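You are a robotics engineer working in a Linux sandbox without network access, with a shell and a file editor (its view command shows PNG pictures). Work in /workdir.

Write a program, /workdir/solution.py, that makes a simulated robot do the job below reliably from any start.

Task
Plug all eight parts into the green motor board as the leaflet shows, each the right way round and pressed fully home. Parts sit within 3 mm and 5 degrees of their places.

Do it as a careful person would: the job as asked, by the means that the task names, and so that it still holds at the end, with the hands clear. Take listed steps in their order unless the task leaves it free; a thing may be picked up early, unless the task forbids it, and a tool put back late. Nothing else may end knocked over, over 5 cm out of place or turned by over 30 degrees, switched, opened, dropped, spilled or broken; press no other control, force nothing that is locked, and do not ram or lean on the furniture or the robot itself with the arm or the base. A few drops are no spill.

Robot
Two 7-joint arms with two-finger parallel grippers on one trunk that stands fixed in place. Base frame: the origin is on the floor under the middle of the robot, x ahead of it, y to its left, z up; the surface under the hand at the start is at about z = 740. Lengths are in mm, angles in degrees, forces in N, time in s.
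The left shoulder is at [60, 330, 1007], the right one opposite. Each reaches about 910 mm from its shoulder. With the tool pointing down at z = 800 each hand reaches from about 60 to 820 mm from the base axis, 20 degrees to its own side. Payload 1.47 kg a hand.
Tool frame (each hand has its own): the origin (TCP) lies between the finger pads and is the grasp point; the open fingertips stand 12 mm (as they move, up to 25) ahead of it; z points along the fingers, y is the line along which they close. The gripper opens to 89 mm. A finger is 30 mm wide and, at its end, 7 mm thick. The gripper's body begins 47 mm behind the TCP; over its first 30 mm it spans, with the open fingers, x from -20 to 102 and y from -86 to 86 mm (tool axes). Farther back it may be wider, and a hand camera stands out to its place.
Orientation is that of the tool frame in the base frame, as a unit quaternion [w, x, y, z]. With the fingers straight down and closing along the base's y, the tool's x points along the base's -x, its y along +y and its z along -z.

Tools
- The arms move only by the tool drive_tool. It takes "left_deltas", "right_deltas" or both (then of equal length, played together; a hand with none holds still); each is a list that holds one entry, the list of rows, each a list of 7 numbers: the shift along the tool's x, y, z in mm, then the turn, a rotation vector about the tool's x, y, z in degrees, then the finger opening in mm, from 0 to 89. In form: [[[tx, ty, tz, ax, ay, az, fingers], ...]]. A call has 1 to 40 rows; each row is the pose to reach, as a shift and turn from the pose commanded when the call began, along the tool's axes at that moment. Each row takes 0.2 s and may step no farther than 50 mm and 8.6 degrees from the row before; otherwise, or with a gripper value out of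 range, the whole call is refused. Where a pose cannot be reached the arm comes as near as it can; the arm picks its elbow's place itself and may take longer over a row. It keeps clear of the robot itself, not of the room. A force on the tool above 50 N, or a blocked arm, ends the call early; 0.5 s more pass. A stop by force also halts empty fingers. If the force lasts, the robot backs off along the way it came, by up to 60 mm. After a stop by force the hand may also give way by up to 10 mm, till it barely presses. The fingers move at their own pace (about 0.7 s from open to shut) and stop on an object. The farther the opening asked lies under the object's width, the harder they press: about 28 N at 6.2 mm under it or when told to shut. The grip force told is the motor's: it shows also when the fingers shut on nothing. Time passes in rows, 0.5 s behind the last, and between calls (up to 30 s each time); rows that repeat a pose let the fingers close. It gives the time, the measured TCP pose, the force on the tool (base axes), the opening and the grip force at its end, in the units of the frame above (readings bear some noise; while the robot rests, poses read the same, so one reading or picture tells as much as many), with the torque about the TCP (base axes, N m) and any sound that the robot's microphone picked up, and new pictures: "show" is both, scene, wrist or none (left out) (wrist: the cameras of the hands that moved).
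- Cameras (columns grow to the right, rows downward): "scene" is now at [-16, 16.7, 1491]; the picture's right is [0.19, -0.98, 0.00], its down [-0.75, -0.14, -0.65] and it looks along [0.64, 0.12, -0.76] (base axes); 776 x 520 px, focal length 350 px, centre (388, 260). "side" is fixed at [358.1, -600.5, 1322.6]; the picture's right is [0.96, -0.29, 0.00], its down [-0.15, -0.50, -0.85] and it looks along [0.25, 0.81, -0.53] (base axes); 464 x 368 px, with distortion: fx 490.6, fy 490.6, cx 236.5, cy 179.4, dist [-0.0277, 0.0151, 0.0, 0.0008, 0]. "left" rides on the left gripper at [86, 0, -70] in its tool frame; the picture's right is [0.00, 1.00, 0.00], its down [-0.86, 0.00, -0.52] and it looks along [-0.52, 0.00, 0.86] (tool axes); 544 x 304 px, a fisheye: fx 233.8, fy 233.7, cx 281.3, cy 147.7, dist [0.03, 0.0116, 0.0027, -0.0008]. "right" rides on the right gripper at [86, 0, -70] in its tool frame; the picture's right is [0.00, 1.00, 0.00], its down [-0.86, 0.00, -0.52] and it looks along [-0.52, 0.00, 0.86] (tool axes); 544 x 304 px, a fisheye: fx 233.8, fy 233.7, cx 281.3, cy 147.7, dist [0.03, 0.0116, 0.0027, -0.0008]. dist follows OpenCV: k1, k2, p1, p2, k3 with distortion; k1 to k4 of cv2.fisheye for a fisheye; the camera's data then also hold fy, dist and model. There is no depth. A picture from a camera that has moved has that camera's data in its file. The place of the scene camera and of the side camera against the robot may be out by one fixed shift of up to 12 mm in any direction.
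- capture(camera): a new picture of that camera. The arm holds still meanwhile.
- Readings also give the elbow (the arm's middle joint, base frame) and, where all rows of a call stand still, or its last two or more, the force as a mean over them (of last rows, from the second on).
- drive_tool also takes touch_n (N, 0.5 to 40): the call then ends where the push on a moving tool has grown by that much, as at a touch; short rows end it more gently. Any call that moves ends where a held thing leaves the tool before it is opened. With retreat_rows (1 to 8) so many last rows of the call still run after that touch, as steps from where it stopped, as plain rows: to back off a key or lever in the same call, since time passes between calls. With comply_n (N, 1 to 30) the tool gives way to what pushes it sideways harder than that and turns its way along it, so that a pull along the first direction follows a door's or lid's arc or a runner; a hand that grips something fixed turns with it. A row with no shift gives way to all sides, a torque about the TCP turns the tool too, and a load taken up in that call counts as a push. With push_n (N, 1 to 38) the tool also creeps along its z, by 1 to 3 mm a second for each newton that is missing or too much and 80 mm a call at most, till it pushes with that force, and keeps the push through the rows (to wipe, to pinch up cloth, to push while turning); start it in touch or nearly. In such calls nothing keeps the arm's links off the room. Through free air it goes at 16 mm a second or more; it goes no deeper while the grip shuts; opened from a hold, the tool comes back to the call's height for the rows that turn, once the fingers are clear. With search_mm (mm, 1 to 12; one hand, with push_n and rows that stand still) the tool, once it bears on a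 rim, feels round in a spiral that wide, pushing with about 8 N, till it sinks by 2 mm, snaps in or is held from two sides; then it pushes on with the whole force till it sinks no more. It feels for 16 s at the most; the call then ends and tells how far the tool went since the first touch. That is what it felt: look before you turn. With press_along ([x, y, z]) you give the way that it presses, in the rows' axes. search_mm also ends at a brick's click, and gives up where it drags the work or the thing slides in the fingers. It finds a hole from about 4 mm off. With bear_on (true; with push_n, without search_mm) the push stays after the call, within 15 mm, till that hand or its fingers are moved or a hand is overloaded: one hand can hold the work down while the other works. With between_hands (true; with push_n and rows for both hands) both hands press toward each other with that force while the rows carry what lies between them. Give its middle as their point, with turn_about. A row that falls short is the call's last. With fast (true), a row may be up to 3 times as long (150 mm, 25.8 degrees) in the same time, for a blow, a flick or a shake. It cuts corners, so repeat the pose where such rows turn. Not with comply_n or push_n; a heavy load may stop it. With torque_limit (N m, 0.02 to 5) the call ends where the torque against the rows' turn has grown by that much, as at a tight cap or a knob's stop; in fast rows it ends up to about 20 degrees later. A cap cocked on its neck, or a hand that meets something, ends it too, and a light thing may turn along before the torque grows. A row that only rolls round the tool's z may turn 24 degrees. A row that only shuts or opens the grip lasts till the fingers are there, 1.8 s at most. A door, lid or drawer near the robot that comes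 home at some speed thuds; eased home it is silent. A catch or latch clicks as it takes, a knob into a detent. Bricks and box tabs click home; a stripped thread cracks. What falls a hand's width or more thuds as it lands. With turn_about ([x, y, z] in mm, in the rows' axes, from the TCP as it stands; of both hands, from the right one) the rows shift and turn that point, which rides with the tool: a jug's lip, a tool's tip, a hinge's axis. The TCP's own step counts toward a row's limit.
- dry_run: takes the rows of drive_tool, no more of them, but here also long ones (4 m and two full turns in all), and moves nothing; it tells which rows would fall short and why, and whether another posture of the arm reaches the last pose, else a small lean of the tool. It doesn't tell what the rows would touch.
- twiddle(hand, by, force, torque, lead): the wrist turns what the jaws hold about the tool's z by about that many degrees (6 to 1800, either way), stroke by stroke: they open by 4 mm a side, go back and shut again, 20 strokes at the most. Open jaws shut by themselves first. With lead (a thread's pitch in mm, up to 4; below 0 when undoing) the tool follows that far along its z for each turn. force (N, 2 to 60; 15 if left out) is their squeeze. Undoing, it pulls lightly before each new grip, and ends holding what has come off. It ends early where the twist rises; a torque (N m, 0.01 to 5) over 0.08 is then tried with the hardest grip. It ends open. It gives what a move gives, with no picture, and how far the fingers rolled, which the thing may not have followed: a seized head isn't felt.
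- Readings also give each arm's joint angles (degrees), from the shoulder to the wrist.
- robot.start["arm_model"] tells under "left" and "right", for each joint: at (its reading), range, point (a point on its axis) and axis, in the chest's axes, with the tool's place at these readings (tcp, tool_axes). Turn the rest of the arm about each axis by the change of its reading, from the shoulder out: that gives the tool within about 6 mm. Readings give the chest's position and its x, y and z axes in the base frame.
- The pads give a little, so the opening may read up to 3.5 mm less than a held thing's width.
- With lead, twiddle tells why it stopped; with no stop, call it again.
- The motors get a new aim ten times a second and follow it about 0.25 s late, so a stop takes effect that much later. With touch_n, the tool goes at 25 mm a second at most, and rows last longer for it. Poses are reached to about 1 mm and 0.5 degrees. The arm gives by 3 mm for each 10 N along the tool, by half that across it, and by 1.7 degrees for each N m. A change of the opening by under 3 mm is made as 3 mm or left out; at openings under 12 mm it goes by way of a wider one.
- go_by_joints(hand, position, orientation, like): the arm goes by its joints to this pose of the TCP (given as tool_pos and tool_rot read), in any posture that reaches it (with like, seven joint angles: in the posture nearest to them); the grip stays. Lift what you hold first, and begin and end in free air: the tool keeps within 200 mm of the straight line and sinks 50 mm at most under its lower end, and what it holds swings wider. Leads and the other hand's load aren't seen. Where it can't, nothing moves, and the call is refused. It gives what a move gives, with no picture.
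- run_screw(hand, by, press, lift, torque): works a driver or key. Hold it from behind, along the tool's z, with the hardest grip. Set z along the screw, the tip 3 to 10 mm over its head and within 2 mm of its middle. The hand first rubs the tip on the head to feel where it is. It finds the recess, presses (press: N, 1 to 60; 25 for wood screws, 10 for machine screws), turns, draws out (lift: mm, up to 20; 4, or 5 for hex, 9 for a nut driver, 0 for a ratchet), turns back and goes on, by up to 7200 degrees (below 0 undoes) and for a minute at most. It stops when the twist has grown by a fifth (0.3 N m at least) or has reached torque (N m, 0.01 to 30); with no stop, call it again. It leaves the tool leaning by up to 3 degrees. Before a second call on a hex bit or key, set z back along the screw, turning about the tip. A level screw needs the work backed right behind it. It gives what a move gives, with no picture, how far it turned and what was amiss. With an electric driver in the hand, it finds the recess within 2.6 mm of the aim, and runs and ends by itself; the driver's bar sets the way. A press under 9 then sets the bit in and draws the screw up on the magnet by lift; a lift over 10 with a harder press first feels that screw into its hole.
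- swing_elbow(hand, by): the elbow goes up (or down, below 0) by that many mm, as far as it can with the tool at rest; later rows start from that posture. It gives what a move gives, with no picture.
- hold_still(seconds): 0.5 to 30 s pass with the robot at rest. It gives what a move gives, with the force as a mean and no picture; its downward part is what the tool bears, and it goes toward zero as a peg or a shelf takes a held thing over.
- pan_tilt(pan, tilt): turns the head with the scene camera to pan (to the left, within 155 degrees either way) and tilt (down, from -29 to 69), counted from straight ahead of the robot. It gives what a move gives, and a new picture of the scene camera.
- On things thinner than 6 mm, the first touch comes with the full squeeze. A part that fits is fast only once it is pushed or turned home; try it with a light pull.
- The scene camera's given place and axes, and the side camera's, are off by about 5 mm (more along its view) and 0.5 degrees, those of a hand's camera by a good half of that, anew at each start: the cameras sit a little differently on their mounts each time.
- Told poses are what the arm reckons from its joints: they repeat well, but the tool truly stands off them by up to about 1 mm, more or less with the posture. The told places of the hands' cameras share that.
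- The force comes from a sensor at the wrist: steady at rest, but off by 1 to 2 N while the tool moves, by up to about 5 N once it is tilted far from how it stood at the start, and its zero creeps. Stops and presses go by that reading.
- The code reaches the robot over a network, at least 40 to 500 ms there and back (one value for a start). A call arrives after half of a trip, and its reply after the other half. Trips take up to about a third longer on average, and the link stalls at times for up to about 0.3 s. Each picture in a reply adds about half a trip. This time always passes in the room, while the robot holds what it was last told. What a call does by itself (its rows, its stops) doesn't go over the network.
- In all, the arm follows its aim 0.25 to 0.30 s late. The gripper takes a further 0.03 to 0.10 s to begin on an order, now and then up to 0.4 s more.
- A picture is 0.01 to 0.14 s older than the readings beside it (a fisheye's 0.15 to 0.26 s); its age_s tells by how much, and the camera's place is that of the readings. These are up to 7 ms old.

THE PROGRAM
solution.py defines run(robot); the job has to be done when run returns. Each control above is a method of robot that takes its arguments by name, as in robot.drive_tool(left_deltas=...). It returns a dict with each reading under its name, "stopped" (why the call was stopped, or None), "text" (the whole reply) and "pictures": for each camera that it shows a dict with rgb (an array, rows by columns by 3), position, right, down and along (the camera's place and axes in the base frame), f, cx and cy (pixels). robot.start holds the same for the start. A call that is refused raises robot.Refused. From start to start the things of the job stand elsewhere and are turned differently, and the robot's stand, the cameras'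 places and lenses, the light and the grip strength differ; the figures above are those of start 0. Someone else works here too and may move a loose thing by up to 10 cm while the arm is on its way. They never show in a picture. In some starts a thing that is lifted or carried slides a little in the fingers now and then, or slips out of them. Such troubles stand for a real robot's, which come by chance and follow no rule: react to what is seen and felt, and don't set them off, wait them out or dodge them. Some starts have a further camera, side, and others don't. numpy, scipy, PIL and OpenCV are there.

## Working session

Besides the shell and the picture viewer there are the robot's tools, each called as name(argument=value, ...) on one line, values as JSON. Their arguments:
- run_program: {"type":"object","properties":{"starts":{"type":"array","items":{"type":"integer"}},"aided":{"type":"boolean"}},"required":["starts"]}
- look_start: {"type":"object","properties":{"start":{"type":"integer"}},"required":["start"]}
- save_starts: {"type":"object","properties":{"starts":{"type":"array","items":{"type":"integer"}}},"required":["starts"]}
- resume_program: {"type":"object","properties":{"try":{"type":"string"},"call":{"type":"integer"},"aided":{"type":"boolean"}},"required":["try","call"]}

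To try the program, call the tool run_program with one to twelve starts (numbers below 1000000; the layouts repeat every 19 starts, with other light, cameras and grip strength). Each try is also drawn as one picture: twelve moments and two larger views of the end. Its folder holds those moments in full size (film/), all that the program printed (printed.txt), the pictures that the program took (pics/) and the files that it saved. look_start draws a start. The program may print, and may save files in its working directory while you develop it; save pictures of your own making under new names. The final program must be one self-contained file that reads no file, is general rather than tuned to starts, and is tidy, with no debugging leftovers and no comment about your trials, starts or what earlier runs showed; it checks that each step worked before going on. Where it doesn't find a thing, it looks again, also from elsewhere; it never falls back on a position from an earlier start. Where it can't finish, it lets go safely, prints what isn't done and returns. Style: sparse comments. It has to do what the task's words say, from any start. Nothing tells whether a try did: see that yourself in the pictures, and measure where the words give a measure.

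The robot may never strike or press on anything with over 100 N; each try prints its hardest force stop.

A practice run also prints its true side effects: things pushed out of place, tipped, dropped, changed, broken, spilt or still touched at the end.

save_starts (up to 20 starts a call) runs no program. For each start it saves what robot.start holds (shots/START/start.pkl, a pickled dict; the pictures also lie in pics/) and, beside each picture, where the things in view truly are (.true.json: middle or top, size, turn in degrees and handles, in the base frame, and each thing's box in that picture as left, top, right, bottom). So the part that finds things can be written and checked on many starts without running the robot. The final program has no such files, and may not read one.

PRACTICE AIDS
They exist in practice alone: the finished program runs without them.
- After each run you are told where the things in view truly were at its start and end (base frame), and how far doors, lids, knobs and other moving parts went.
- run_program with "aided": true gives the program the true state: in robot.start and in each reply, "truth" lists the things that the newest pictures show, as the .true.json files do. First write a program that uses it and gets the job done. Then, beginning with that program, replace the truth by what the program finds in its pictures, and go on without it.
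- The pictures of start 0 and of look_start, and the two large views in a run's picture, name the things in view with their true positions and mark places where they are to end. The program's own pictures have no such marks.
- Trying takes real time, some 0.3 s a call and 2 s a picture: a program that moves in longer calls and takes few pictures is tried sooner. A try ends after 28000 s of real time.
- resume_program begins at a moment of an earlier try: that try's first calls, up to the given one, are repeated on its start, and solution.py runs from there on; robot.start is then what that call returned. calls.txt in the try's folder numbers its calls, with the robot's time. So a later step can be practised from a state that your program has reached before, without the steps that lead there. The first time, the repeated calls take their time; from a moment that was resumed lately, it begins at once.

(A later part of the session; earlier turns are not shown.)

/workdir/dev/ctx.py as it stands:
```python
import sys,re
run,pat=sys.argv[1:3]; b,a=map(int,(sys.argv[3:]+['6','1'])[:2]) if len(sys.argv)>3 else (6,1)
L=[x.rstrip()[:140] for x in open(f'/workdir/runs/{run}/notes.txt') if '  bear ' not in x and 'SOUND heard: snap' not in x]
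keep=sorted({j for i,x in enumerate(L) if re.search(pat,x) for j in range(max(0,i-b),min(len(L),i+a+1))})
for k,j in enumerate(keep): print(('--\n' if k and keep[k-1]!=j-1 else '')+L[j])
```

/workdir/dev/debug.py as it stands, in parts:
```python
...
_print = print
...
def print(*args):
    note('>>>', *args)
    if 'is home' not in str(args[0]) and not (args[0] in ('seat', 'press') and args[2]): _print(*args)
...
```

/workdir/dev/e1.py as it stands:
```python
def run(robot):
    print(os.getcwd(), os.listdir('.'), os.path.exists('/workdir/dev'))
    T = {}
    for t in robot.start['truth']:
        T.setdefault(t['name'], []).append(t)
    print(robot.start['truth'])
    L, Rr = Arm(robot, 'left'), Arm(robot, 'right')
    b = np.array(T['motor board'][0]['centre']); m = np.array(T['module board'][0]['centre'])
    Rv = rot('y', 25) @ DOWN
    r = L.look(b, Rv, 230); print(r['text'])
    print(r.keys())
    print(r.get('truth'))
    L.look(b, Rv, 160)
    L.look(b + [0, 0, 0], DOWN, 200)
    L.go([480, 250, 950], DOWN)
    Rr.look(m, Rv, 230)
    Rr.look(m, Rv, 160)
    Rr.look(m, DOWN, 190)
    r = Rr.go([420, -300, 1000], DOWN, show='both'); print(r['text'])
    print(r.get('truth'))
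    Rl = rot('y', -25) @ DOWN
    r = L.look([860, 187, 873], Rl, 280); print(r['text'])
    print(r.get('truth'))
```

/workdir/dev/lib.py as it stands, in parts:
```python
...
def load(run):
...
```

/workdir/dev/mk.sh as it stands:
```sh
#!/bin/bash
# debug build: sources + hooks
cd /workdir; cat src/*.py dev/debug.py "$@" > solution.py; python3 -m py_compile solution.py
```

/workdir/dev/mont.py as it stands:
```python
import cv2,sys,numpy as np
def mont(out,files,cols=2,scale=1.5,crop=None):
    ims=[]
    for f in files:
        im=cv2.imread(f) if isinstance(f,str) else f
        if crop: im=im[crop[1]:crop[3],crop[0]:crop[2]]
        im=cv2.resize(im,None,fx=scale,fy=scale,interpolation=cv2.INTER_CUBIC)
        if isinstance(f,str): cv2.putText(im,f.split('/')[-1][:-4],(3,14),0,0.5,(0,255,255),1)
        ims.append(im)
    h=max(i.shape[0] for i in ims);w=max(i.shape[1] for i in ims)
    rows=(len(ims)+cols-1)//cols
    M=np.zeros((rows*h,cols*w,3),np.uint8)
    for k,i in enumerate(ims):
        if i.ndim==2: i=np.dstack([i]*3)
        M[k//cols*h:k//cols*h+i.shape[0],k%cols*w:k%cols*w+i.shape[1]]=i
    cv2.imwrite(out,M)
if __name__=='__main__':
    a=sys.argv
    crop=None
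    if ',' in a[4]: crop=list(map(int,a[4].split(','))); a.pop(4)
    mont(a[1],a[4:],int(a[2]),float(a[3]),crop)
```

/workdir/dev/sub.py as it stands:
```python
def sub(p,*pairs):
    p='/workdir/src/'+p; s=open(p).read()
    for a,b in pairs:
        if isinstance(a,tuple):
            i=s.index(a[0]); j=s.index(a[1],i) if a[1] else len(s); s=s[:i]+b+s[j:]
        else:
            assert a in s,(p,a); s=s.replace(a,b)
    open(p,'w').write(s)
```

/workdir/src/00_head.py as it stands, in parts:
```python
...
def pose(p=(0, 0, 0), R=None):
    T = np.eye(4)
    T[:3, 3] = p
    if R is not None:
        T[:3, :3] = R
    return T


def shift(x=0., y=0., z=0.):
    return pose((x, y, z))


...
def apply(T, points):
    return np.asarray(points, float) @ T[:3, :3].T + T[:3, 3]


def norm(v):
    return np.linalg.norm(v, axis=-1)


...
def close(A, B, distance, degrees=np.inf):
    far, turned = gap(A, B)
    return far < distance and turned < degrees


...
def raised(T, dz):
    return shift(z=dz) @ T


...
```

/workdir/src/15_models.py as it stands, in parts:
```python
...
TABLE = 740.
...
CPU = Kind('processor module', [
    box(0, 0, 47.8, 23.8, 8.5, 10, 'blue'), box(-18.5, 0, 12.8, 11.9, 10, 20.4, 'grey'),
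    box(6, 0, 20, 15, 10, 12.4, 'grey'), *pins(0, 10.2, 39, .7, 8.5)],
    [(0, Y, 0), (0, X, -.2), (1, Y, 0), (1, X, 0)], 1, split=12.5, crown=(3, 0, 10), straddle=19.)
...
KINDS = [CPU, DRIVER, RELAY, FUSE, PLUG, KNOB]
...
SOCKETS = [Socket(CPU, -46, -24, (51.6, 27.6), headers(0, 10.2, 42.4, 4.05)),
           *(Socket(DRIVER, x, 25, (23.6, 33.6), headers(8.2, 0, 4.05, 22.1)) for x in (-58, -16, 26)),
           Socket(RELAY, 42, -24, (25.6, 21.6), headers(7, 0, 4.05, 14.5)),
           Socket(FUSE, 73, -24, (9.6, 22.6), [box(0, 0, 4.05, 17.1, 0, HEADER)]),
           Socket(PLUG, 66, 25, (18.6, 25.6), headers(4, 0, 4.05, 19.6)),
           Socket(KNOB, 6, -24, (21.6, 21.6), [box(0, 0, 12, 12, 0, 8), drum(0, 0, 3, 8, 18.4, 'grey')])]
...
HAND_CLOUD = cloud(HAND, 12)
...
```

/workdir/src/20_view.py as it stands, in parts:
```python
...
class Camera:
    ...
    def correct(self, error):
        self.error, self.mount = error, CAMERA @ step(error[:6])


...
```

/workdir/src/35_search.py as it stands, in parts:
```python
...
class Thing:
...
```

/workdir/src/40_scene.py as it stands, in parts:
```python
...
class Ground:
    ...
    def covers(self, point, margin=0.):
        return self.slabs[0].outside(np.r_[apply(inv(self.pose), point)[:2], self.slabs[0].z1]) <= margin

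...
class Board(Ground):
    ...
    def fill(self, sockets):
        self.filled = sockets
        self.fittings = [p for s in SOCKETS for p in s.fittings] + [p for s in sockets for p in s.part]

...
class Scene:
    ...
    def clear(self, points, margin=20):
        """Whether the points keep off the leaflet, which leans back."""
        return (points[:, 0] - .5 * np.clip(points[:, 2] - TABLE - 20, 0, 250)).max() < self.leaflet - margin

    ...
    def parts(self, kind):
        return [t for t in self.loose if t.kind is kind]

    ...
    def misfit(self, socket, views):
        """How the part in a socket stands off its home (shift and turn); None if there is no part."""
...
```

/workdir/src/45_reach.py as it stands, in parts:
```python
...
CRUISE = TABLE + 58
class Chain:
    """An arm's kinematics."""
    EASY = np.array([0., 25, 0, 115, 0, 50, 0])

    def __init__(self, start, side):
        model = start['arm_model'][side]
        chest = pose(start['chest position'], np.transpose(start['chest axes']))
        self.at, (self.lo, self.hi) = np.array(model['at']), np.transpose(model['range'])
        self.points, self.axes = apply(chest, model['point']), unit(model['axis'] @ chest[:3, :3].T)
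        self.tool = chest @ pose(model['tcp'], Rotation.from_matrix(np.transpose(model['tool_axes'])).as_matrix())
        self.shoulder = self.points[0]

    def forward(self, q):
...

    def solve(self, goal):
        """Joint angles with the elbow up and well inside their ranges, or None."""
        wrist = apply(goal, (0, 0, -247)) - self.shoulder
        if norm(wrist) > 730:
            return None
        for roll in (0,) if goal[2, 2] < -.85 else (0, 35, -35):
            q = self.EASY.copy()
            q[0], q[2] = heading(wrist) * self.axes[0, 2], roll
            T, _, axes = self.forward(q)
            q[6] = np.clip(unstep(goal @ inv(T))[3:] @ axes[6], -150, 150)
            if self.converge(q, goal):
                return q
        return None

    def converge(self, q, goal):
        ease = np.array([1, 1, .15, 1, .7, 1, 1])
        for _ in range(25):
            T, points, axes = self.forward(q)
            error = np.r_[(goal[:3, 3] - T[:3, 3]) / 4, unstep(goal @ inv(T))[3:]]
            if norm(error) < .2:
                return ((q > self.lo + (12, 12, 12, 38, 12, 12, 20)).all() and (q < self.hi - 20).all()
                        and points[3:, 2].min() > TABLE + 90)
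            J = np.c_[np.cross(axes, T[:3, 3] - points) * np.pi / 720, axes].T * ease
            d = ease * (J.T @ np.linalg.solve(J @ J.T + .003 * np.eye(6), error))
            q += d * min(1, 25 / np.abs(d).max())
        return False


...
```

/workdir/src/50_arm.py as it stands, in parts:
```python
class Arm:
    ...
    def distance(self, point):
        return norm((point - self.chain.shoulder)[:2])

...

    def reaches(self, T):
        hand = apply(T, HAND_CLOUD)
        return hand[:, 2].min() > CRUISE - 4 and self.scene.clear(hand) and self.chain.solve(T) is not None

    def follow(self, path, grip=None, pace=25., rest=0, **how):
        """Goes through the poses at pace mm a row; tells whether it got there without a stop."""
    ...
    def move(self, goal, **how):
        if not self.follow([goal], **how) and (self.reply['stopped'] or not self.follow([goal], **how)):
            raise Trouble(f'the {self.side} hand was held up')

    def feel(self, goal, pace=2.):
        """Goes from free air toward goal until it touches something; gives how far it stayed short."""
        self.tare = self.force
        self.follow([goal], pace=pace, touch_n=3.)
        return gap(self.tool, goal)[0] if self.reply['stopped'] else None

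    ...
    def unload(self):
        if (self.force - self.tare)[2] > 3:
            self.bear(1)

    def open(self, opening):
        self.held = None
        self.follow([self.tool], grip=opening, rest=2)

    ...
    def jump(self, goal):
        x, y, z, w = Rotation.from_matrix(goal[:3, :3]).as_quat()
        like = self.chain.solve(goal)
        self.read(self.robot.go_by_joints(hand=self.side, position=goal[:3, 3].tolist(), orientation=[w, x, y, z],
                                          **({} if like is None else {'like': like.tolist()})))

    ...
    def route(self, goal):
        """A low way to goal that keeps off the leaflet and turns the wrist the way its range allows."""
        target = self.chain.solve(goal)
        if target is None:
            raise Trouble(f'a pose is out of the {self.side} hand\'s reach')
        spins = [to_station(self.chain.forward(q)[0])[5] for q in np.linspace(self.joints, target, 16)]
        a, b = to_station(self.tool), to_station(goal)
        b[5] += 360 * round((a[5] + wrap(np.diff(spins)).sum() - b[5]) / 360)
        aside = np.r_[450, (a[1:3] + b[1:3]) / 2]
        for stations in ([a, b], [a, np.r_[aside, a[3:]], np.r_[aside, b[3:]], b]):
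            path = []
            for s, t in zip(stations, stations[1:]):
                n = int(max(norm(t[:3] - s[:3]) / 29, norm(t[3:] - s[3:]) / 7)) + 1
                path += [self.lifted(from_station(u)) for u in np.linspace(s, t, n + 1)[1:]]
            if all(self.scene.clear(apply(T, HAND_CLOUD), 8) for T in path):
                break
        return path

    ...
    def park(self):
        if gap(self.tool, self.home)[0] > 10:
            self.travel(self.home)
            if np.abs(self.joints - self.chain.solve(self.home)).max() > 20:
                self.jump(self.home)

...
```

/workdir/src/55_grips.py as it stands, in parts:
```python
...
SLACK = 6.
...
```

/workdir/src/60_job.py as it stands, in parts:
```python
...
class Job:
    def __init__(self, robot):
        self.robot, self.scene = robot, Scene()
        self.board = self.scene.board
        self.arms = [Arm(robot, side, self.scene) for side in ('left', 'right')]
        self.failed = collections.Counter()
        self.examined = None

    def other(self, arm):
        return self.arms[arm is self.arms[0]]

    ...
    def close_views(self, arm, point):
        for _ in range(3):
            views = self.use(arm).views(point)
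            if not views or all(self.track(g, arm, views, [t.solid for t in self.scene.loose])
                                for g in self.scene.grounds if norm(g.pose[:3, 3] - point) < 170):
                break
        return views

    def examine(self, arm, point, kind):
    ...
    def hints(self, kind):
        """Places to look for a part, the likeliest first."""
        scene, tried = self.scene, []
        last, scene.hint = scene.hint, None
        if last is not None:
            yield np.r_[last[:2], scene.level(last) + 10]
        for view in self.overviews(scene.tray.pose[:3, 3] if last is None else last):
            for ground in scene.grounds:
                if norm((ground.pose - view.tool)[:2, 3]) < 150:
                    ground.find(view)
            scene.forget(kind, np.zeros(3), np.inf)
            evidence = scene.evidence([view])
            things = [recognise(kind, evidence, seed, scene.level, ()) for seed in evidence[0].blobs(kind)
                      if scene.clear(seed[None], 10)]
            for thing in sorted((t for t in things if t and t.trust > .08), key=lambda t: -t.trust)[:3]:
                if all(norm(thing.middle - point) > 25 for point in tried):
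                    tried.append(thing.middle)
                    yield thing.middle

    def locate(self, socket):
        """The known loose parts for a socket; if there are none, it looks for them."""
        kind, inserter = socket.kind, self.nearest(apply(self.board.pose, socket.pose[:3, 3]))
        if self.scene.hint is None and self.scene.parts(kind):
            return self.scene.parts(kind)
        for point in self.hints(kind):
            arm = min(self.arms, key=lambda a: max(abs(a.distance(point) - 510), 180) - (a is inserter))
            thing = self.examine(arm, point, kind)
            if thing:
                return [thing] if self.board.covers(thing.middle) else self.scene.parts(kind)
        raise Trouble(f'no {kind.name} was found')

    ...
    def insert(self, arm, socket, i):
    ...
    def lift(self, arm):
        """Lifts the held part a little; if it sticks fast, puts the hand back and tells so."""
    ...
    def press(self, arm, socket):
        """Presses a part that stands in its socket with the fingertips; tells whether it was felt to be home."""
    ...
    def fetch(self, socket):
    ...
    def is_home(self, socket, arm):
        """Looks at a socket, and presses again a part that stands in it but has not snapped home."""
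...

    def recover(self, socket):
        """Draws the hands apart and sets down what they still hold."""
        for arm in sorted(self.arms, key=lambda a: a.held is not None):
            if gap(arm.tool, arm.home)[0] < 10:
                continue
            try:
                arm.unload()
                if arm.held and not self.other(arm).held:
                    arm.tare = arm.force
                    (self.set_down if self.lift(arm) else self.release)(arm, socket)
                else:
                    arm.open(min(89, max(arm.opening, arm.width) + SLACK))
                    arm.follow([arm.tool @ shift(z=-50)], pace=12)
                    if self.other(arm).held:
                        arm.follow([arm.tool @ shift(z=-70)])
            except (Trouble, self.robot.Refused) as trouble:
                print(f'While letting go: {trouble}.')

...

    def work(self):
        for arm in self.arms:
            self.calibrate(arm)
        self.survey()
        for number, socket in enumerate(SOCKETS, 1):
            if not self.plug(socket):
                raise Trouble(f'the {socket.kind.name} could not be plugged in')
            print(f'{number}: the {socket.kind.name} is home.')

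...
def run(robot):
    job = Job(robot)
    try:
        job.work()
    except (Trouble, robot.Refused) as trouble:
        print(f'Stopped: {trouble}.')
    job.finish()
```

View /workdir/start0/pics/000_side.png

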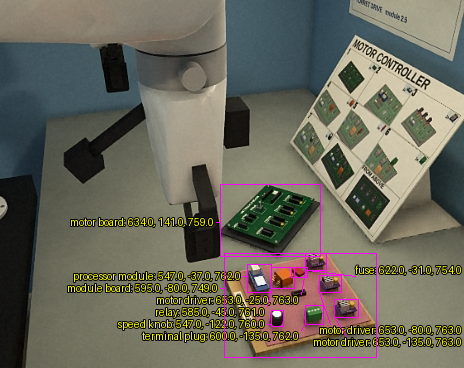

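```bash
cd /workdir; cat > /tmp/e.py <<'E'
import sys; sys.path.insert(0,'/workdir/dev')
from sub import sub
sub('45_reach.py',
 ('''    def solve(self, goal):
        """Joint angles with the elbow up and well inside their ranges, or None."""
''','''    def solve(self, goal, spare=1.):
        """Joint angles with the elbow up, or None; spare scales their margins to the ends of their ranges."""
'''),
 ("if norm(wrist) > 730:","if norm(wrist) > 770 - 40 * spare:"),
 ("if self.converge(q, goal):","if self.converge(q, goal, spare):"),
 ("def converge(self, q, goal):","def converge(self, q, goal, spare):"),
 ('''                return ((q > self.lo + (12, 12, 12, 38, 12, 12, 20)).all() and (q < self.hi - 20).all()
                        and points[3:, 2].min() > TABLE + 90)''','''                return ((q > self.lo + spare * self.MARGINS).all() and (q < self.hi - spare * 20).all()
                        and points[3:, 2].min() > TABLE + 70 + spare * 20)'''),
 ("    EASY = np.array([0., 25, 0, 115, 0, 50, 0])\n","    EASY = np.array([0., 25, 0, 115, 0, 50, 0])\n    MARGINS = np.array([12, 12, 12, 38, 12, 12, 20])\n"))
sub('50_arm.py',
 ('''    def reaches(self, T):
        hand = apply(T, HAND_CLOUD)
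        return hand[:, 2].min() > CRUISE - 4 and self.scene.clear(hand) and self.chain.solve(T) is not None
''','''    def crosses(self, point):
        """Whether the point lies too near the other arm."""
        return self.sign * point[1] < -.6 * point[0]

    def reaches(self, T):
        hand = apply(T, HAND_CLOUD)
        return (hand[:, 2].min() > CRUISE - 4 and self.scene.clear(hand) and not self.crosses(T[:3, 3])
                and self.chain.solve(T) is not None)
'''),
 ("like = self.chain.solve(goal)","like = self.chain.solve(goal, .5)"),
 ("target = self.chain.solve(goal)","target = self.chain.solve(goal, .5)"))
sub('60_job.py',
 ("        self.examined = None\n","        self.examined, self.searched = None, []\n"),
 ("        scene, tried = self.scene, []\n","        scene = self.scene\n"),
 ('''            for thing in sorted((t for t in things if t and t.trust > .08), key=lambda t: -t.trust)[:3]:
                if all(norm(thing.middle - point) > 25 for point in tried):
                    tried.append(thing.middle)
                    yield thing.middle
''','''            things = [t for t in things if t and t.trust > .08]
            for thing in sorted(things, key=lambda t: -t.trust - .2 * scene.tray.covers(t.middle))[:3]:
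                if all(norm(thing.middle - point) > 25 for point in self.searched):
                    self.searched.append(thing.middle)
                    yield thing.middle
'''),
 ('''            arm = min(self.arms, key=lambda a: max(abs(a.distance(point) - 510), 180) - (a is inserter))
            thing = self.examine(arm, point, kind)
            if thing:
                return [thing] if self.board.covers(thing.middle) else self.scene.parts(kind)
        raise''','''            arm = min(self.arms, key=lambda a: (a.crosses(point - (60, 0, 0)), max(abs(a.distance(point) - 510), 180),
                                                a is not inserter))
            thing = self.examine(arm, point, kind)
            if thing:
                self.searched = []
                return [thing] if self.board.covers(thing.middle) else self.scene.parts(kind)
        self.searched = []
        raise'''),
 (('    def recover(self, socket):','    def work(self):'),'''    def put_away(self, arm, socket):
        """Sets the held part down on a free place, or else where it is."""
        arm.tare = arm.force
        try:
            (self.set_down if self.lift(arm) else self.release)(arm, socket)
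        finally:
            if arm.held:
                arm.feel(raised(arm.tool, TABLE - arm.tool[2, 3]), pace=4)
                arm.open(arm.width + SLACK)
                self.scene.hint = arm.tool[:3, 3].copy()
                arm.move(arm.tool @ shift(z=-35), pace=8)

    def recover(self, socket):
        """Draws the hands apart and sets down what they still hold."""
        for arm in sorted(self.arms, key=lambda a: a.held is not None):
            if close(arm.tool, arm.home, 10):
                continue
            try:
                arm.unload()
                if arm.held and not self.other(arm).held:
                    self.put_away(arm, socket)
                else:
                    arm.open(max(arm.opening, arm.width) + SLACK)
                    arm.follow([arm.tool @ shift(z=-50)], pace=12)
                    if self.other(arm).held:
                        arm.follow([arm.tool @ shift(z=-70)])
            except self.troubles as trouble:
                print(f'While letting go: {trouble}.')

    def plug(self, socket):
        for _ in range(14):
            try:
                home = apply(self.board.pose, socket.pose[:3, 3])
                if self.scene.hint is not None and norm((self.scene.hint - home)[:2]) < 25:
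                    if self.is_home(socket, min(self.arms, key=lambda a: norm(a.tool[:3, 3] - home))):
                        self.board.fill(self.board.filled + [socket])
                        self.scene.hint = None
                        return True
                self.fetch(socket)
            except self.troubles as trouble:
                print(f'Trying again: {trouble}.')
                self.recover(socket)
        return False

'''),
 ("except (Trouble, self.robot.Refused) as trouble:","except self.troubles as trouble:"),
 ("except (Trouble, robot.Refused) as trouble:","except job.troubles as trouble:"),
 ("        self.failed = collections.Counter()\n","        self.troubles = Trouble, robot.Refused, ValueError\n        self.failed = collections.Counter()\n"))
E
python3 /tmp/e.py; export OMP_NUM_THREADS=1 OPENBLAS_NUM_THREADS=1; (python3 dev/reg.py 021_start5 021_start6 021_start7 > /tmp/r1.txt 2>&1 &) ; python3 dev/reg.py 021_start10 021_start11 020_start2 020_start4; sleep 45; cat /tmp/r1.txt
```

```text
bad 0 of 59 {'processor module': [0.74, 0.77, 0.88], 'relay': [0.97, 0.98, 1.16], 'motor driver': [0.54, 0.6, 0.65], 'terminal plug': [0.61, 0.68, 0.86], 'fuse': [0.52, 0.54, 0.63], 'speed knob': [0.44, 0.54, 0.7]}Traceback (most recent call last):
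  File "/workdir/dev/reg.py", line 7, in <module>
    l=load(run); done=[]
  File "/workdir/dev/lib.py", line 26, in load
    d=pickle.load(open(f'/workdir/runs/{run}/log.pkl','rb')); cams={}
                  ~~~~^^^^^^^^^^^^^^^^^^^^^^^^^^^^^^^^^^^^^
FileNotFoundError: [Errno 2] No such file or directory: '/workdir/runs/020_start4/log.pkl'
```

```bash
cd /workdir; dev/mk.sh
```

```text
(no output)
```

run_program(starts=[1,12,18,19,27,32,33,34,35,36], aided=true)

```text
start 1: the program ran to its end; ended at 1357 s after 616 calls; force stops 0; side effects: none; picture: runs/022_start1/film.png
truly, at the start (base frame, mm): motor board middle [593.0, 179.0, 759.0], turned 94.0 degrees; processor module middle [553.0, -66.0, 762.0], turned 171.0 degrees; motor driver middle [653.0, -25.0, 763.0], turned -90.0 degrees; motor driver middle [653.0, -80.0, 763.0], turned -90.0 degrees; motor driver middle [653.0, -135.0, 763.0], turned -90.0 degrees; relay middle [600.0, -25.0, 767.0], turned -90.0 degrees; fuse middle [600.0, -80.0, 762.0], turned -90.0 degrees; terminal plug middle [578.0, -109.0, 759.0], turned -11.0 degrees; speed knob middle [547.0, -122.0, 760.0], turned -90.0 degrees; module board middle [595.0, -80.0, 749.0], turned -90.0 degrees
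truly, at the end (base frame, mm): motor board middle [592.0, 179.0, 759.0], turned 94.0 degrees; processor module middle [620.0, 134.0, 770.0], turned 94.0 degrees; motor driver middle [566.0, 203.0, 771.0], turned 94.0 degrees; motor driver middle [569.0, 161.0, 771.0], turned 94.0 degrees; motor driver middle [572.0, 119.0, 772.0], turned 94.0 degrees; relay middle [613.0, 222.0, 775.0], turned -86.0 degrees; fuse middle [611.0, 253.0, 770.0], turned -86.0 degrees; terminal plug middle [563.0, 243.0, 771.0], turned 94.0 degrees; speed knob middle [616.0, 187.0, 775.0], turned -115.0 degrees
seat processor module False 27
seat processor module False 26
seat motor driver False 42
Trying again: the relay slipped out.
Trying again: the relay slipped out.
Trying again: the relay slipped out.
Trying again: the terminal plug slipped out.
Trying again: the terminal plug slipped out.
seat speed knob False 18
All eight parts are home.
filled 8 calls 616 pics 153 cpu 175

start 12: the program ran to its end; ended at 946 s after 442 calls; force stops 0; side effects: none; picture: runs/022_start12/film.png
truly, at the start (base frame, mm): motor board middle [636.0, 172.0, 759.0], turned 100.0 degrees; processor module middle [544.0, -42.0, 762.0], turned -87.0 degrees; motor driver middle [650.0, -37.0, 763.0], turned -176.0 degrees; motor driver middle [652.0, -78.0, 763.0], turned -87.0 degrees; motor driver middle [655.0, -133.0, 763.0], turned -87.0 degrees; relay middle [596.0, -26.0, 767.0], turned -87.0 degrees; fuse middle [604.0, -108.0, 754.0], turned -49.0 degrees; terminal plug middle [602.0, -136.0, 762.0], turned -87.0 degrees; speed knob middle [554.0, -111.0, 760.0], turned 174.0 degrees; module board middle [594.0, -82.0, 749.0], turned -87.0 degrees
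truly, at the end (base frame, mm): motor board middle [636.0, 172.0, 759.0], turned 100.0 degrees; processor module middle [668.0, 130.0, 770.0], turned 100.0 degrees; motor driver middle [621.0, 110.0, 771.0], turned 100.0 degrees; motor driver middle [614.0, 152.0, 771.0], turned 100.0 degrees; motor driver middle [607.0, 193.0, 771.0], turned 100.0 degrees; relay middle [652.0, 217.0, 775.0], turned -80.0 degrees; fuse middle [647.0, 248.0, 770.0], turned 100.0 degrees; terminal plug middle [600.0, 232.0, 771.0], turned -80.0 degrees; speed knob middle [659.0, 182.0, 775.0], turned 170.0 degrees
seat processor module False 25
seat speed knob False 16
All eight parts are home.
filled 8 calls 442 pics 108 cpu 160

start 18: the program ran to its end; ended at 1002 s after 451 calls; force stops 0; side effects: none; picture: runs/022_start18/film.png
truly, at the start (base frame, mm): motor board middle [696.0, 196.0, 759.0], turned -55.0 degrees; processor module middle [643.0, -63.0, 762.0], turned 145.0 degrees; motor driver middle [756.0, -28.0, 763.0], turned -94.0 degrees; motor driver middle [752.0, -83.0, 763.0], turned -94.0 degrees; motor driver middle [748.0, -138.0, 763.0], turned -94.0 degrees; relay middle [703.0, -24.0, 767.0], turned -94.0 degrees; fuse middle [699.0, -79.0, 762.0], turned -94.0 degrees; terminal plug middle [695.0, -134.0, 762.0], turned -94.0 degrees; speed knob middle [643.0, -117.0, 760.0], turned -94.0 degrees; module board middle [694.0, -79.0, 749.0], turned -94.0 degrees
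truly, at the end (base frame, mm): motor board middle [695.0, 196.0, 759.0], turned -55.0 degrees; processor module middle [649.0, 221.0, 770.0], turned -55.0 degrees; motor driver middle [682.0, 258.0, 771.0], turned -55.0 degrees; motor driver middle [706.0, 224.0, 771.0], turned -55.0 degrees; motor driver middle [731.0, 190.0, 771.0], turned -55.0 degrees; relay middle [700.0, 149.0, 775.0], turned -55.0 degrees; fuse middle [718.0, 123.0, 770.0], turned -55.0 degrees; terminal plug middle [754.0, 157.0, 771.0], turned -55.0 degrees; speed knob middle [679.0, 178.0, 775.0], turned -114.0 degrees
seat relay False 26
All eight parts are home.
filled 8 calls 451 pics 112 cpu 160

start 19: the program ran to its end; ended at 1072 s after 456 calls; force stops 0; side effects: none; picture: runs/022_start19/film.png
truly, at the start (base frame, mm): motor board middle [634.0, 141.0, 759.0], turned -137.0 degrees; processor module middle [547.0, -37.0, 762.0], turned -90.0 degrees; motor driver middle [653.0, -25.0, 763.0], turned -90.0 degrees; motor driver middle [653.0, -80.0, 763.0], turned -90.0 degrees; motor driver middle [653.0, -135.0, 763.0], turned -90.0 degrees; relay middle [585.0, -45.0, 761.0], turned 102.0 degrees; fuse middle [622.0, -31.0, 754.0], turned 21.0 degrees; terminal plug middle [600.0, -135.0, 762.0], turned -90.0 degrees; speed knob middle [547.0, -122.0, 760.0], turned -90.0 degrees; module board middle [595.0, -80.0, 749.0], turned -90.0 degrees
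truly, at the end (base frame, mm): motor board middle [634.0, 141.0, 759.0], turned -137.0 degrees; processor module middle [652.0, 190.0, 770.0], turned -137.0 degrees; motor driver middle [663.0, 134.0, 771.0], turned -137.0 degrees; motor driver middle [693.0, 162.0, 771.0], turned -137.0 degrees; motor driver middle [632.0, 105.0, 771.0], turned -137.0 degrees; relay middle [587.0, 130.0, 775.0], turned 43.0 degrees; fuse middle [564.0, 109.0, 770.0], turned 43.0 degrees; terminal plug middle [603.0, 78.0, 771.0], turned -138.0 degrees; speed knob middle [613.0, 155.0, 775.0], turned -16.0 degrees
seat processor module False 25
seat terminal plug False 26
seat speed knob False 17
All eight parts are home.
filled 8 calls 456 pics 110 cpu 139

start 27: the program ran to its end; ended at 905 s after 389 calls; force stops 0; side effects: none; picture: runs/022_start27/film.png
truly, at the start (base frame, mm): motor board middle [598.0, 236.0, 759.0], turned -33.0 degrees; processor module middle [547.0, 13.0, 762.0], turned -90.0 degrees; motor driver middle [653.0, 25.0, 763.0], turned -90.0 degrees; motor driver middle [653.0, -30.0, 763.0], turned -90.0 degrees; motor driver middle [653.0, -85.0, 763.0], turned -90.0 degrees; relay middle [600.0, 25.0, 767.0], turned -90.0 degrees; fuse middle [600.0, -30.0, 762.0], turned -90.0 degrees; terminal plug middle [601.0, -63.0, 759.0], turned -61.0 degrees; speed knob middle [551.0, -54.0, 760.0], turned -175.0 degrees; module board middle [595.0, -30.0, 749.0], turned -90.0 degrees; controller leaflet middle [848.0, 224.0, 873.0], turned -86.0 degrees
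truly, at the end (base frame, mm): motor board middle [597.0, 236.0, 759.0], turned -33.0 degrees; processor module middle [545.0, 242.0, 772.0], turned -33.0 degrees; motor driver middle [597.0, 266.0, 771.0], turned -33.0 degrees; motor driver middle [562.0, 289.0, 771.0], turned -33.0 degrees; motor driver middle [633.0, 243.0, 771.0], turned -33.0 degrees; relay middle [619.0, 193.0, 775.0], turned -34.0 degrees; fuse middle [645.0, 176.0, 770.0], turned -33.0 degrees; terminal plug middle [666.0, 221.0, 771.0], turned 147.0 degrees; speed knob middle [589.0, 213.0, 775.0], turned -149.0 degrees
seat speed knob False 16
All eight parts are home.
filled 8 calls 389 pics 98 cpu 137

start 32: the program ran to its end; ended at 1388 s after 616 calls; force stops 0; side effects: none; picture: runs/022_start32/film.png
truly, at the start (base frame, mm): motor board middle [603.0, 148.0, 759.0], turned -19.0 degrees; processor module middle [549.0, -25.0, 762.0], turned 41.0 degrees; motor driver middle [653.0, -27.0, 763.0], turned -95.0 degrees; motor driver middle [648.0, -82.0, 763.0], turned -95.0 degrees; motor driver middle [643.0, -137.0, 763.0], turned -95.0 degrees; relay middle [600.0, -23.0, 767.0], turned -95.0 degrees; fuse middle [567.0, -75.0, 754.0], turned 19.0 degrees; terminal plug middle [590.0, -132.0, 762.0], turned -95.0 degrees; speed knob middle [539.0, -115.0, 760.0], turned -95.0 degrees; module board middle [590.0, -77.0, 749.0], turned -95.0 degrees; controller leaflet middle [874.0, 187.0, 873.0], turned -86.0 degrees
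truly, at the end (base frame, mm): motor board middle [603.0, 148.0, 759.0], turned -19.0 degrees; processor module middle [551.0, 141.0, 770.0], turned -19.0 degrees; motor driver middle [556.0, 191.0, 771.0], turned -19.0 degrees; motor driver middle [596.0, 177.0, 771.0], turned -19.0 degrees; motor driver middle [635.0, 163.0, 771.0], turned -19.0 degrees; relay middle [635.0, 112.0, 775.0], turned -19.0 degrees; fuse middle [664.0, 102.0, 770.0], turned 161.0 degrees; terminal plug middle [673.0, 150.0, 771.0], turned -19.0 degrees; speed knob middle [601.0, 124.0, 775.0], turned -79.0 degrees
seat processor module False 26
seat relay False 25
Trying again: the socket cannot be reached with this grip.
Trying again: the socket cannot be reached with this grip.
Trying again: the socket cannot be reached with this grip.
Trying again: the socket cannot be reached with this grip.
seat speed knob False 18
All eight parts are home.
filled 8 calls 616 pics 147 cpu 182

start 33: the program ran to its end; ended at 997 s after 411 calls; force stops 1, the hardest at 50 N; side effects: none; picture: runs/022_start33/film.png
truly, at the start (base frame, mm): motor board middle [613.0, 69.0, 759.0], turned 115.0 degrees; processor module middle [541.0, -142.0, 762.0], turned -89.0 degrees; motor driver middle [647.0, -129.0, 763.0], turned -89.0 degrees; motor driver middle [648.0, -184.0, 763.0], turned -89.0 degrees; motor driver middle [648.0, -239.0, 763.0], turned -89.0 degrees; relay middle [594.0, -129.0, 767.0], turned -89.0 degrees; fuse middle [586.0, -166.0, 754.0], turned 164.0 degrees; terminal plug middle [595.0, -239.0, 762.0], turned -89.0 degrees; speed knob middle [542.0, -227.0, 760.0], turned -89.0 degrees; module board middle [590.0, -184.0, 749.0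], turned -89.0 degrees
truly, at the end (base frame, mm): motor board middle [613.0, 70.0, 759.0], turned 115.0 degrees; processor module middle [654.0, 38.0, 771.0], turned 115.0 degrees; motor driver middle [597.0, 44.0, 771.0], turned 115.0 degrees; motor driver middle [615.0, 6.0, 771.0], turned 114.0 degrees; motor driver middle [579.0, 82.0, 771.0], turned 115.0 degrees; relay middle [616.0, 118.0, 775.0], turned -65.0 degrees; fuse middle [603.0, 146.0, 770.0], turned 115.0 degrees; terminal plug middle [562.0, 119.0, 771.0], turned -65.0 degrees; speed knob middle [632.0, 85.0, 775.0], turned -9.0 degrees; module board middle [590.0, -183.0, 749.0], turned -90.0 degrees
seat motor driver False 25
seat relay False 27
All eight parts are home.
filled 8 calls 411 pics 96 cpu 138

start 34: the program ran to its end; ended at 952 s after 451 calls; force stops 0; side effects: none; picture: runs/022_start34/film.png
truly, at the start (base frame, mm): motor board middle [554.0, 210.0, 759.0], turned 101.0 degrees; processor module middle [537.0, -40.0, 762.0], turned -87.0 degrees; motor driver middle [643.0, -22.0, 763.0], turned -87.0 degrees; motor driver middle [645.0, -77.0, 763.0], turned -87.0 degrees; motor driver middle [648.0, -132.0, 763.0], turned -87.0 degrees; relay middle [604.0, -21.0, 761.0], turned 86.0 degrees; fuse middle [593.0, -80.0, 762.0], turned -87.0 degrees; terminal plug middle [572.0, -115.0, 759.0], turned -173.0 degrees; speed knob middle [542.0, -124.0, 760.0], turned -87.0 degrees; module board middle [588.0, -80.0, 749.0], turned -87.0 degrees; controller leaflet middle [851.0, 228.0, 873.0], turned -81.0 degrees
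truly, at the end (base frame, mm): motor board middle [553.0, 210.0, 759.0], turned 102.0 degrees; processor module middle [586.0, 170.0, 770.0], turned 102.0 degrees; motor driver middle [523.0, 231.0, 771.0], turned 102.0 degrees; motor driver middle [532.0, 190.0, 771.0], turned 102.0 degrees; motor driver middle [540.0, 149.0, 771.0], turned 102.0 degrees; relay middle [568.0, 257.0, 775.0], turned 102.0 degrees; fuse middle [561.0, 287.0, 770.0], turned -79.0 degrees; terminal plug middle [515.0, 270.0, 771.0], turned 102.0 degrees; speed knob middle [575.0, 221.0, 775.0], turned -110.0 degrees
seat processor module False 25
Trying again: the socket cannot be reached with this grip.
seat speed knob False 18
All eight parts are home.
filled 8 calls 451 pics 109 cpu 138

start 35: the program ran to its end; ended at 988 s after 477 calls; force stops 0; side effects: none; picture: runs/022_start35/film.png
truly, at the start (base frame, mm): motor board middle [634.0, 175.0, 759.0], turned -26.0 degrees; processor module middle [547.0, -37.0, 762.0], turned -90.0 degrees; motor driver middle [653.0, -25.0, 763.0], turned -90.0 degrees; motor driver middle [653.0, -80.0, 763.0], turned -90.0 degrees; motor driver middle [653.0, -135.0, 763.0], turned -90.0 degrees; relay middle [600.0, -25.0, 767.0], turned -90.0 degrees; fuse middle [629.0, -82.0, 754.0], turned 0.0 degrees; terminal plug middle [584.0, -135.0, 759.0], turned -11.0 degrees; speed knob middle [543.0, -94.0, 760.0], turned -136.0 degrees; module board middle [595.0, -80.0, 749.0], turned -90.0 degrees
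truly, at the end (base frame, mm): motor board middle [634.0, 175.0, 759.0], turned -26.0 degrees; processor module middle [582.0, 174.0, 772.0], turned -26.0 degrees; motor driver middle [631.0, 205.0, 771.0], turned -26.0 degrees; motor driver middle [593.0, 223.0, 771.0], turned -26.0 degrees; motor driver middle [669.0, 186.0, 771.0], turned -26.0 degrees; relay middle [662.0, 135.0, 775.0], turned -25.0 degrees; fuse middle [690.0, 122.0, 770.0], turned -25.0 degrees; terminal plug middle [705.0, 169.0, 771.0], turned 154.0 degrees; speed knob middle [629.0, 151.0, 775.0], turned -130.0 degrees
Trying again: the relay slipped out.
seat relay False 25
seat speed knob False 17
All eight parts are home.
filled 8 calls 477 pics 125 cpu 160

start 36: the program ran to its end; ended at 980 s after 511 calls; force stops 0; side effects: none; picture: runs/022_start36/film.png
truly, at the start (base frame, mm): motor board middle [543.0, 213.0, 759.0], turned -15.0 degrees; processor module middle [547.0, -37.0, 762.0], turned -90.0 degrees; motor driver middle [653.0, -25.0, 763.0], turned -90.0 degrees; motor driver middle [653.0, -80.0, 763.0], turned -90.0 degrees; motor driver middle [653.0, -135.0, 763.0], turned -90.0 degrees; relay middle [600.0, -25.0, 767.0], turned -90.0 degrees; fuse middle [600.0, -80.0, 762.0], turned -90.0 degrees; terminal plug middle [600.0, -135.0, 762.0], turned -90.0 degrees; speed knob middle [542.0, -107.0, 760.0], turned 17.0 degrees; module board middle [595.0, -80.0, 749.0], turned -90.0 degrees
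truly, at the end (base frame, mm): motor board middle [541.0, 213.0, 759.0], turned -15.0 degrees; processor module middle [490.0, 203.0, 770.0], turned -15.0 degrees; motor driver middle [573.0, 231.0, 771.0], turned -15.0 degrees; motor driver middle [532.0, 242.0, 771.0], turned -15.0 degrees; motor driver middle [492.0, 253.0, 772.0], turned -16.0 degrees; relay middle [575.0, 179.0, 775.0], turned -15.0 degrees; fuse middle [605.0, 171.0, 770.0], turned -16.0 degrees; terminal plug middle [611.0, 220.0, 771.0], turned -15.0 degrees; speed knob middle [541.0, 189.0, 775.0], turned 37.0 degrees
seat processor module False 25
seat processor module False 26
seat processor module False 25
seat processor module False 27
seat processor module False 26
Trying again: the processor module does not go into its socket.
seat processor module False 25
seat relay False 26
All eight parts are home.
filled 8 calls 511 pics 110 cpu 130
```

```bash
cd /workdir; export OMP_NUM_THREADS=1 OPENBLAS_NUM_THREADS=1; cat > dev/final.py <<'E'
from lib import *
# last true tilt / height of every part seen on the board
for run in sys.argv[1:]:
    try: d=pickle.load(open(f'/workdir/runs/{run}/log.pkl','rb'))
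    except FileNotFoundError: continue
    B=d['log'][-1]['board']; out={}
    for e in d['log']:
        for t in e['truth'] or []:
            for i,s in enumerate(SOCKETS):
                if t['name']==s.kind.name and norm((apply(B,s.pose[:3,3])-t['centre'])[:2])<6 and t['centre'][2]<780: out[i]=f"{t['centre'][2]:.0f}/{t.get('tilt',0)}"
    print(run,' '.join(out.get(i,'-') for i in range(8)))
E
python3 dev/final.py $(ls runs | grep '^02[12]'); python3 dev/ctx.py 022_start27 '1: the proc' 9 0;  python3 dev/ctx.py 022_start35 '1: the proc' 9 0; ls runs/022_start27; cat runs/022_start27/*.json | head -c 600
```

```text
021_start10 771/2 771/0 771/0 771/0 775/1 770/0 771/1 775/0
021_start11 771/1 771/0 771/1 771/0 775/1 770/0 771/1 775/0
021_start5 772/2 771/1 771/0 771/0 775/1 770/0 771/0 775/0
021_start6 770/0 771/1 771/0 771/0 775/1 770/0 771/0 775/0
021_start7 770/0 771/1 771/0 771/1 775/0 770/0 771/1 775/0
021_start9 771/1 771/0 771/0 771/0 775/1 770/0 771/0 775/0
022_start1 770/0 772/3 771/0 771/1 775/1 770/0 771/1 775/0
022_start12 770/1 771/1 771/1 771/0 775/1 770/0 771/1 775/0
022_start18 770/0 771/1 771/1 771/0 775/2 770/0 771/0 775/0
022_start19 770/0 771/0 771/1 771/0 775/1 770/0 771/0 775/0
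022_start27 772/3 771/0 771/1 771/0 775/1 770/0 771/2 775/0
022_start32 770/0 771/0 771/0 771/0 775/1 770/0 771/0 775/0
022_start33 771/1 771/0 771/0 771/0 775/1 770/0 771/0 775/0
022_start34 770/0 771/0 771/1 771/1 775/1 770/1 771/1 775/0
022_start35 772/1 771/0 771/0 771/0 775/1 770/0 771/0 775/0
022_start36 770/0 772/1 771/0 771/0 775/1 770/0 771/1 775/0
 35  12 hold [-0.1 -0.1] 0.72 184 free [-0.2  0.   0.  -1.2 -1.5  0.1] 0.72 24.00
 36  12 lift [ 0.   0.1 -0.3]
 39  13     true-in-hand [-0.2 -0.3 -0.9] tilt 1 0
 39  13 hold [-0.2  0.1] 0.72 184 free [ 0.1  0.1 -0.   0.  -0.3  0.1] 0.72 24.00
 41  14     true-in-hand [-0.5  0.1 -0.5] tilt 0 0
 41  14 hold [-0.2  0.1] 0.74 190 free [ 0.   0.  -0.   0.2 -0.6 -0. ] 0.75 24.00
 43  14 touch [ 0.1 -0.1 -0.4]
 48  14 >>> seat processor module True 24
 64  17 misfit processor module [ 0.  -0.   1.2 -0.5  0.4  0.2] 1.17
 64  17 >>> 1: the processor module is home.
 35  12 hold [ 0.2 -0.1] 0.70 181 free [ 0.2 -0.  -0.  -0.8 -1.3  0. ] 0.75 24.00
 36  12 lift [ 0.4  0.  -0.4]
 39  13     true-in-hand [-0.   0.  -1.4] tilt 1 0
 39  13 hold [-0.2 -0. ] 0.77 199 free [ 0.2 -0.  -0.   0.2 -0.8 -0. ] 0.72 24.00
 41  14     true-in-hand [ 0.2  0.1 -1.3] tilt 0 1
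 41  14 hold [-0.3 -0. ] 0.73 187 free [ 0.3 -0.  -0.   0.3 -0.9  0. ] 0.70 24.00
 43  14 touch [ 0.2  0.  -0.6]
 49  14 >>> seat processor module True 26
 60  17 misfit processor module [-0.3 -0.2  1.5 -0.6 -1.   0.1] 1.11
 60  17 >>> 1: the processor module is home.
calls.txt
film
film.png
log.pkl
moves.txt
notes.txt
pics
printed.txt
solution.pycat: 'runs/022_start27/*.json': No such file or directory
```

```bash
cd /workdir; ls dev; sed -n 60,68p runs/022_start27/calls.txt | cut -c1-150; awk '$1>=43 && $1<=53' runs/022_start27/moves.txt | cut -c1-200; ls dev/*.py | head -0; cat dev/x_*.py 2>/dev/null | head -60
```

```text
b17.pkl
base.py
bb2.py
bundle_board.py
cal.py
cals.pkl
cam.py
ctx.py
debug.py
e1.py
e10.py
e11.py
e2.py
e3.py
e4.py
e5.py
e6.py
e7.py
e8.py
e9.py
final.py
fit_board.py
fit_parts.py
fp.npy
kin.py
lib.py
mk.sh
mont.py
reg.py
scene0.pkl
scene13.pkl
scene14.pkl
scene15.pkl
scene16.pkl
scene6.pkl
scene7.pkl
scene8.pkl
shapefit.py
show.py
sub.py
t.py
t2.py
t3.py
t4.py
t5.py
trace.py
60 147.6 s drive_tool
61 151.2 s drive_tool
62 152.5 s drive_tool
63 155.9 s drive_tool
64 157.2 s drive_tool
65 161.0 s drive_tool
66 165.9 s drive_tool
67 167.2 s drive_tool
68 173.9 s drive_tool
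 43 l {'pace': 0.8, 'touch_n': 3.0} want [-0.4 -0.2  7.2  0.1  0.3 -0.2] off [ 0.3 -0.  -2.6 -0.1 -0.3  0.2] F [ 0.3 -0.5  0.1] q [-31  26  42 121 -26  42  -5] open 24.0 | 
 44 l {'pace': 1.5} want [-0.8  0.4  4.   0.   0.  -0. ] off [ 0.9 -0.1 -3.1  0.2  0.3 -0.5] F [-1.2  0.5  6.3] q [-31  26  42 122 -26  41  -4] open 24.0 | 
 45 l {'pace': 1.5} want [-1.6  0.4  4.  -0.   0.   0. ] off [ 1.2 -0.4 -3.7  0.1  0.4  0.1] F [-0.9 -0.8 12.8] q [-31  26  42 122 -26  40  -4] open 24.0 | 
 46 l {'pace': 1.5} want [-1.2  0.8  4.  -0.   0.   0. ] off [ 1.  -0.8 -3.9 -0.   0.3  0.1] F [-2.9  1.7 18.9] q [-31  26  42 122 -26  40  -4] open 24.0 | 
 47 l {'pace': 1.5} want [-2.4  0.4  4.  -0.  -0.  -0. ] off [ 1.8 -0.5 -1.6  0.2  0.2  0. ] F [-1.   0.6 20.6] q [-31  26  42 123 -27  40  -4] open 24.0 | 
 48 l {'pace': 1.5} want [-1.6  0.4  4.   0.  -0.  -0. ] off [ 1.7 -0.2 -2.3  0.1 -0.1  0. ] F [ 0.3  0.6 23.8] q [-30  26  42 123 -27  40  -4] open 24.0 | 
 49 l {'pace': 1.5} want [ 2.2 -1.2 -8.  -0.   0.   0. ] off [-2.   1.3  8.   0.  -0.3  0. ] F [ 3.7 -0.8 10.2] q [-30  26  42 123 -27  40  -4] open 24.0 | 
 50 l {'pace': 1.5} want [ 3.6 -1.5 -8.   0.  -0.  -0. ] off [-3.8  1.3  8.  -0.4 -0.4 -0. ] F [ 3.4 -1.7 -2.9] q [-30  26  42 122 -27  40  -4] open 24.0 | 
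 51 l {'pace': 1.5} want [0.4 0.2 4.  0.  0.  0. ] off [-0.3 -0.1 -4.  -0.1 -0.2 -0. ] F [-1.4  0.6  4.8] q [-30  26  42 122 -27  41  -4] open 24.0 | 
 52 l {'pace': 1.5} want [ 0.6 -0.5 -4.6  0.  -0.   0. ] off [-0.6  0.4  4.6  0.   0.1  0. ] F [ 2.8 -0.8 -4.6] q [-30  26  42 122 -26  41  -4] open 24.0 | 
 53 l {'pace': 1.5} want [ 0.1 -0.   4.  -0.   0.   0. ] off [ 0.1  0.  -4.  -0.1 -0.3 -0.1] F [-4.   0.9  5.2] q [-30  27  42 122 -26  41  -4] open 24.0 | 
```

```bash
cd /workdir; cat > dev/x_press.py <<'E'

def restore(robot, run, n):
    d = pickle.load(open(f'/workdir/runs/{run}/log.pkl', 'rb')); e = d['log'][n - 1]
    s0 = pickle.load(open('/workdir/shots/0/start.pkl', 'rb'))
    for k in ('arm_model', 'chest position', 'chest axes'): robot.start.setdefault(k, s0[k])
    job = Job(robot); sc = job.scene
    for a in job.arms: a.camera.correct(d['cams'][a.side][0]); a.camera.white = d['cams'][a.side][1]
    sc.board.pose, sc.tray.pose, sc.leaflet = e['board'], e['tray'], d['leaflet']; sc.board.fill([SOCKETS[i] for i in e['filled']])
    sc.loose = [Thing([k for k in KINDS if k.name == name][0], T) for name, T in e['loose']]
    return job
def run(robot):
    job = restore(robot, '022_start27', 17); arm = job.arms[0]
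    def tell():
        views = job.close_views(arm, apply(job.board.pose @ SOCKETS[0].pose, CPU.middle))
        _print(job.scene.misfit(SOCKETS[0], views), [(t['centre'], t['tilt']) for t in arm.reply['truth'] if t['name'] == CPU.name])
    tell(); job.press(arm, SOCKETS[0]); tell(); arm.park()
E
dev/mk.sh dev/x_press.py
```

```text
(no output)
```

resume_program(try="022_start27", call=64, aided=true)

```text
start 27: the program ran to its end; ended at 218 s after 30 calls; force stops 0; side effects: none; picture: runs/023_start27/film.png
truly, at the start (base frame, mm): motor board middle [598.0, 236.0, 759.0], turned -33.0 degrees; processor module middle [547.0, 13.0, 762.0], turned -90.0 degrees; motor driver middle [653.0, 25.0, 763.0], turned -90.0 degrees; motor driver middle [653.0, -30.0, 763.0], turned -90.0 degrees; motor driver middle [653.0, -85.0, 763.0], turned -90.0 degrees; relay middle [600.0, 25.0, 767.0], turned -90.0 degrees; fuse middle [600.0, -30.0, 762.0], turned -90.0 degrees; terminal plug middle [601.0, -63.0, 759.0], turned -61.0 degrees; speed knob middle [551.0, -54.0, 760.0], turned -175.0 degrees; module board middle [595.0, -30.0, 749.0], turned -90.0 degrees; controller leaflet middle [848.0, 224.0, 873.0], turned -86.0 degrees
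truly, at the end (base frame, mm): motor board middle [597.0, 236.0, 759.0], turned -33.0 degrees; processor module middle [545.0, 242.0, 770.0], turned -33.0 degrees; motor driver middle [653.0, 25.0, 763.0], turned -90.0 degrees; motor driver middle [653.0, -30.0, 763.0], turned -90.0 degrees; motor driver middle [653.0, -85.0, 763.0], turned -90.0 degrees; relay middle [600.0, 25.0, 767.0], turned -90.0 degrees; fuse middle [600.0, -30.0, 762.0], turned -90.0 degrees; terminal plug middle [601.0, -63.0, 759.0], turned -60.0 degrees; speed knob middle [551.0, -54.0, 760.0], turned -175.0 degrees
[ 0.1 -0.1  1.3 -0.4  0.1  0.1] [([545.0, 242.0, 772.0], 1)]
press processor module False 0.8 -1.6 45
[ 0.1 -0.1 -0.1 -0.   0.1 -0. ] [([545.0, 242.0, 770.0], 0)]
```

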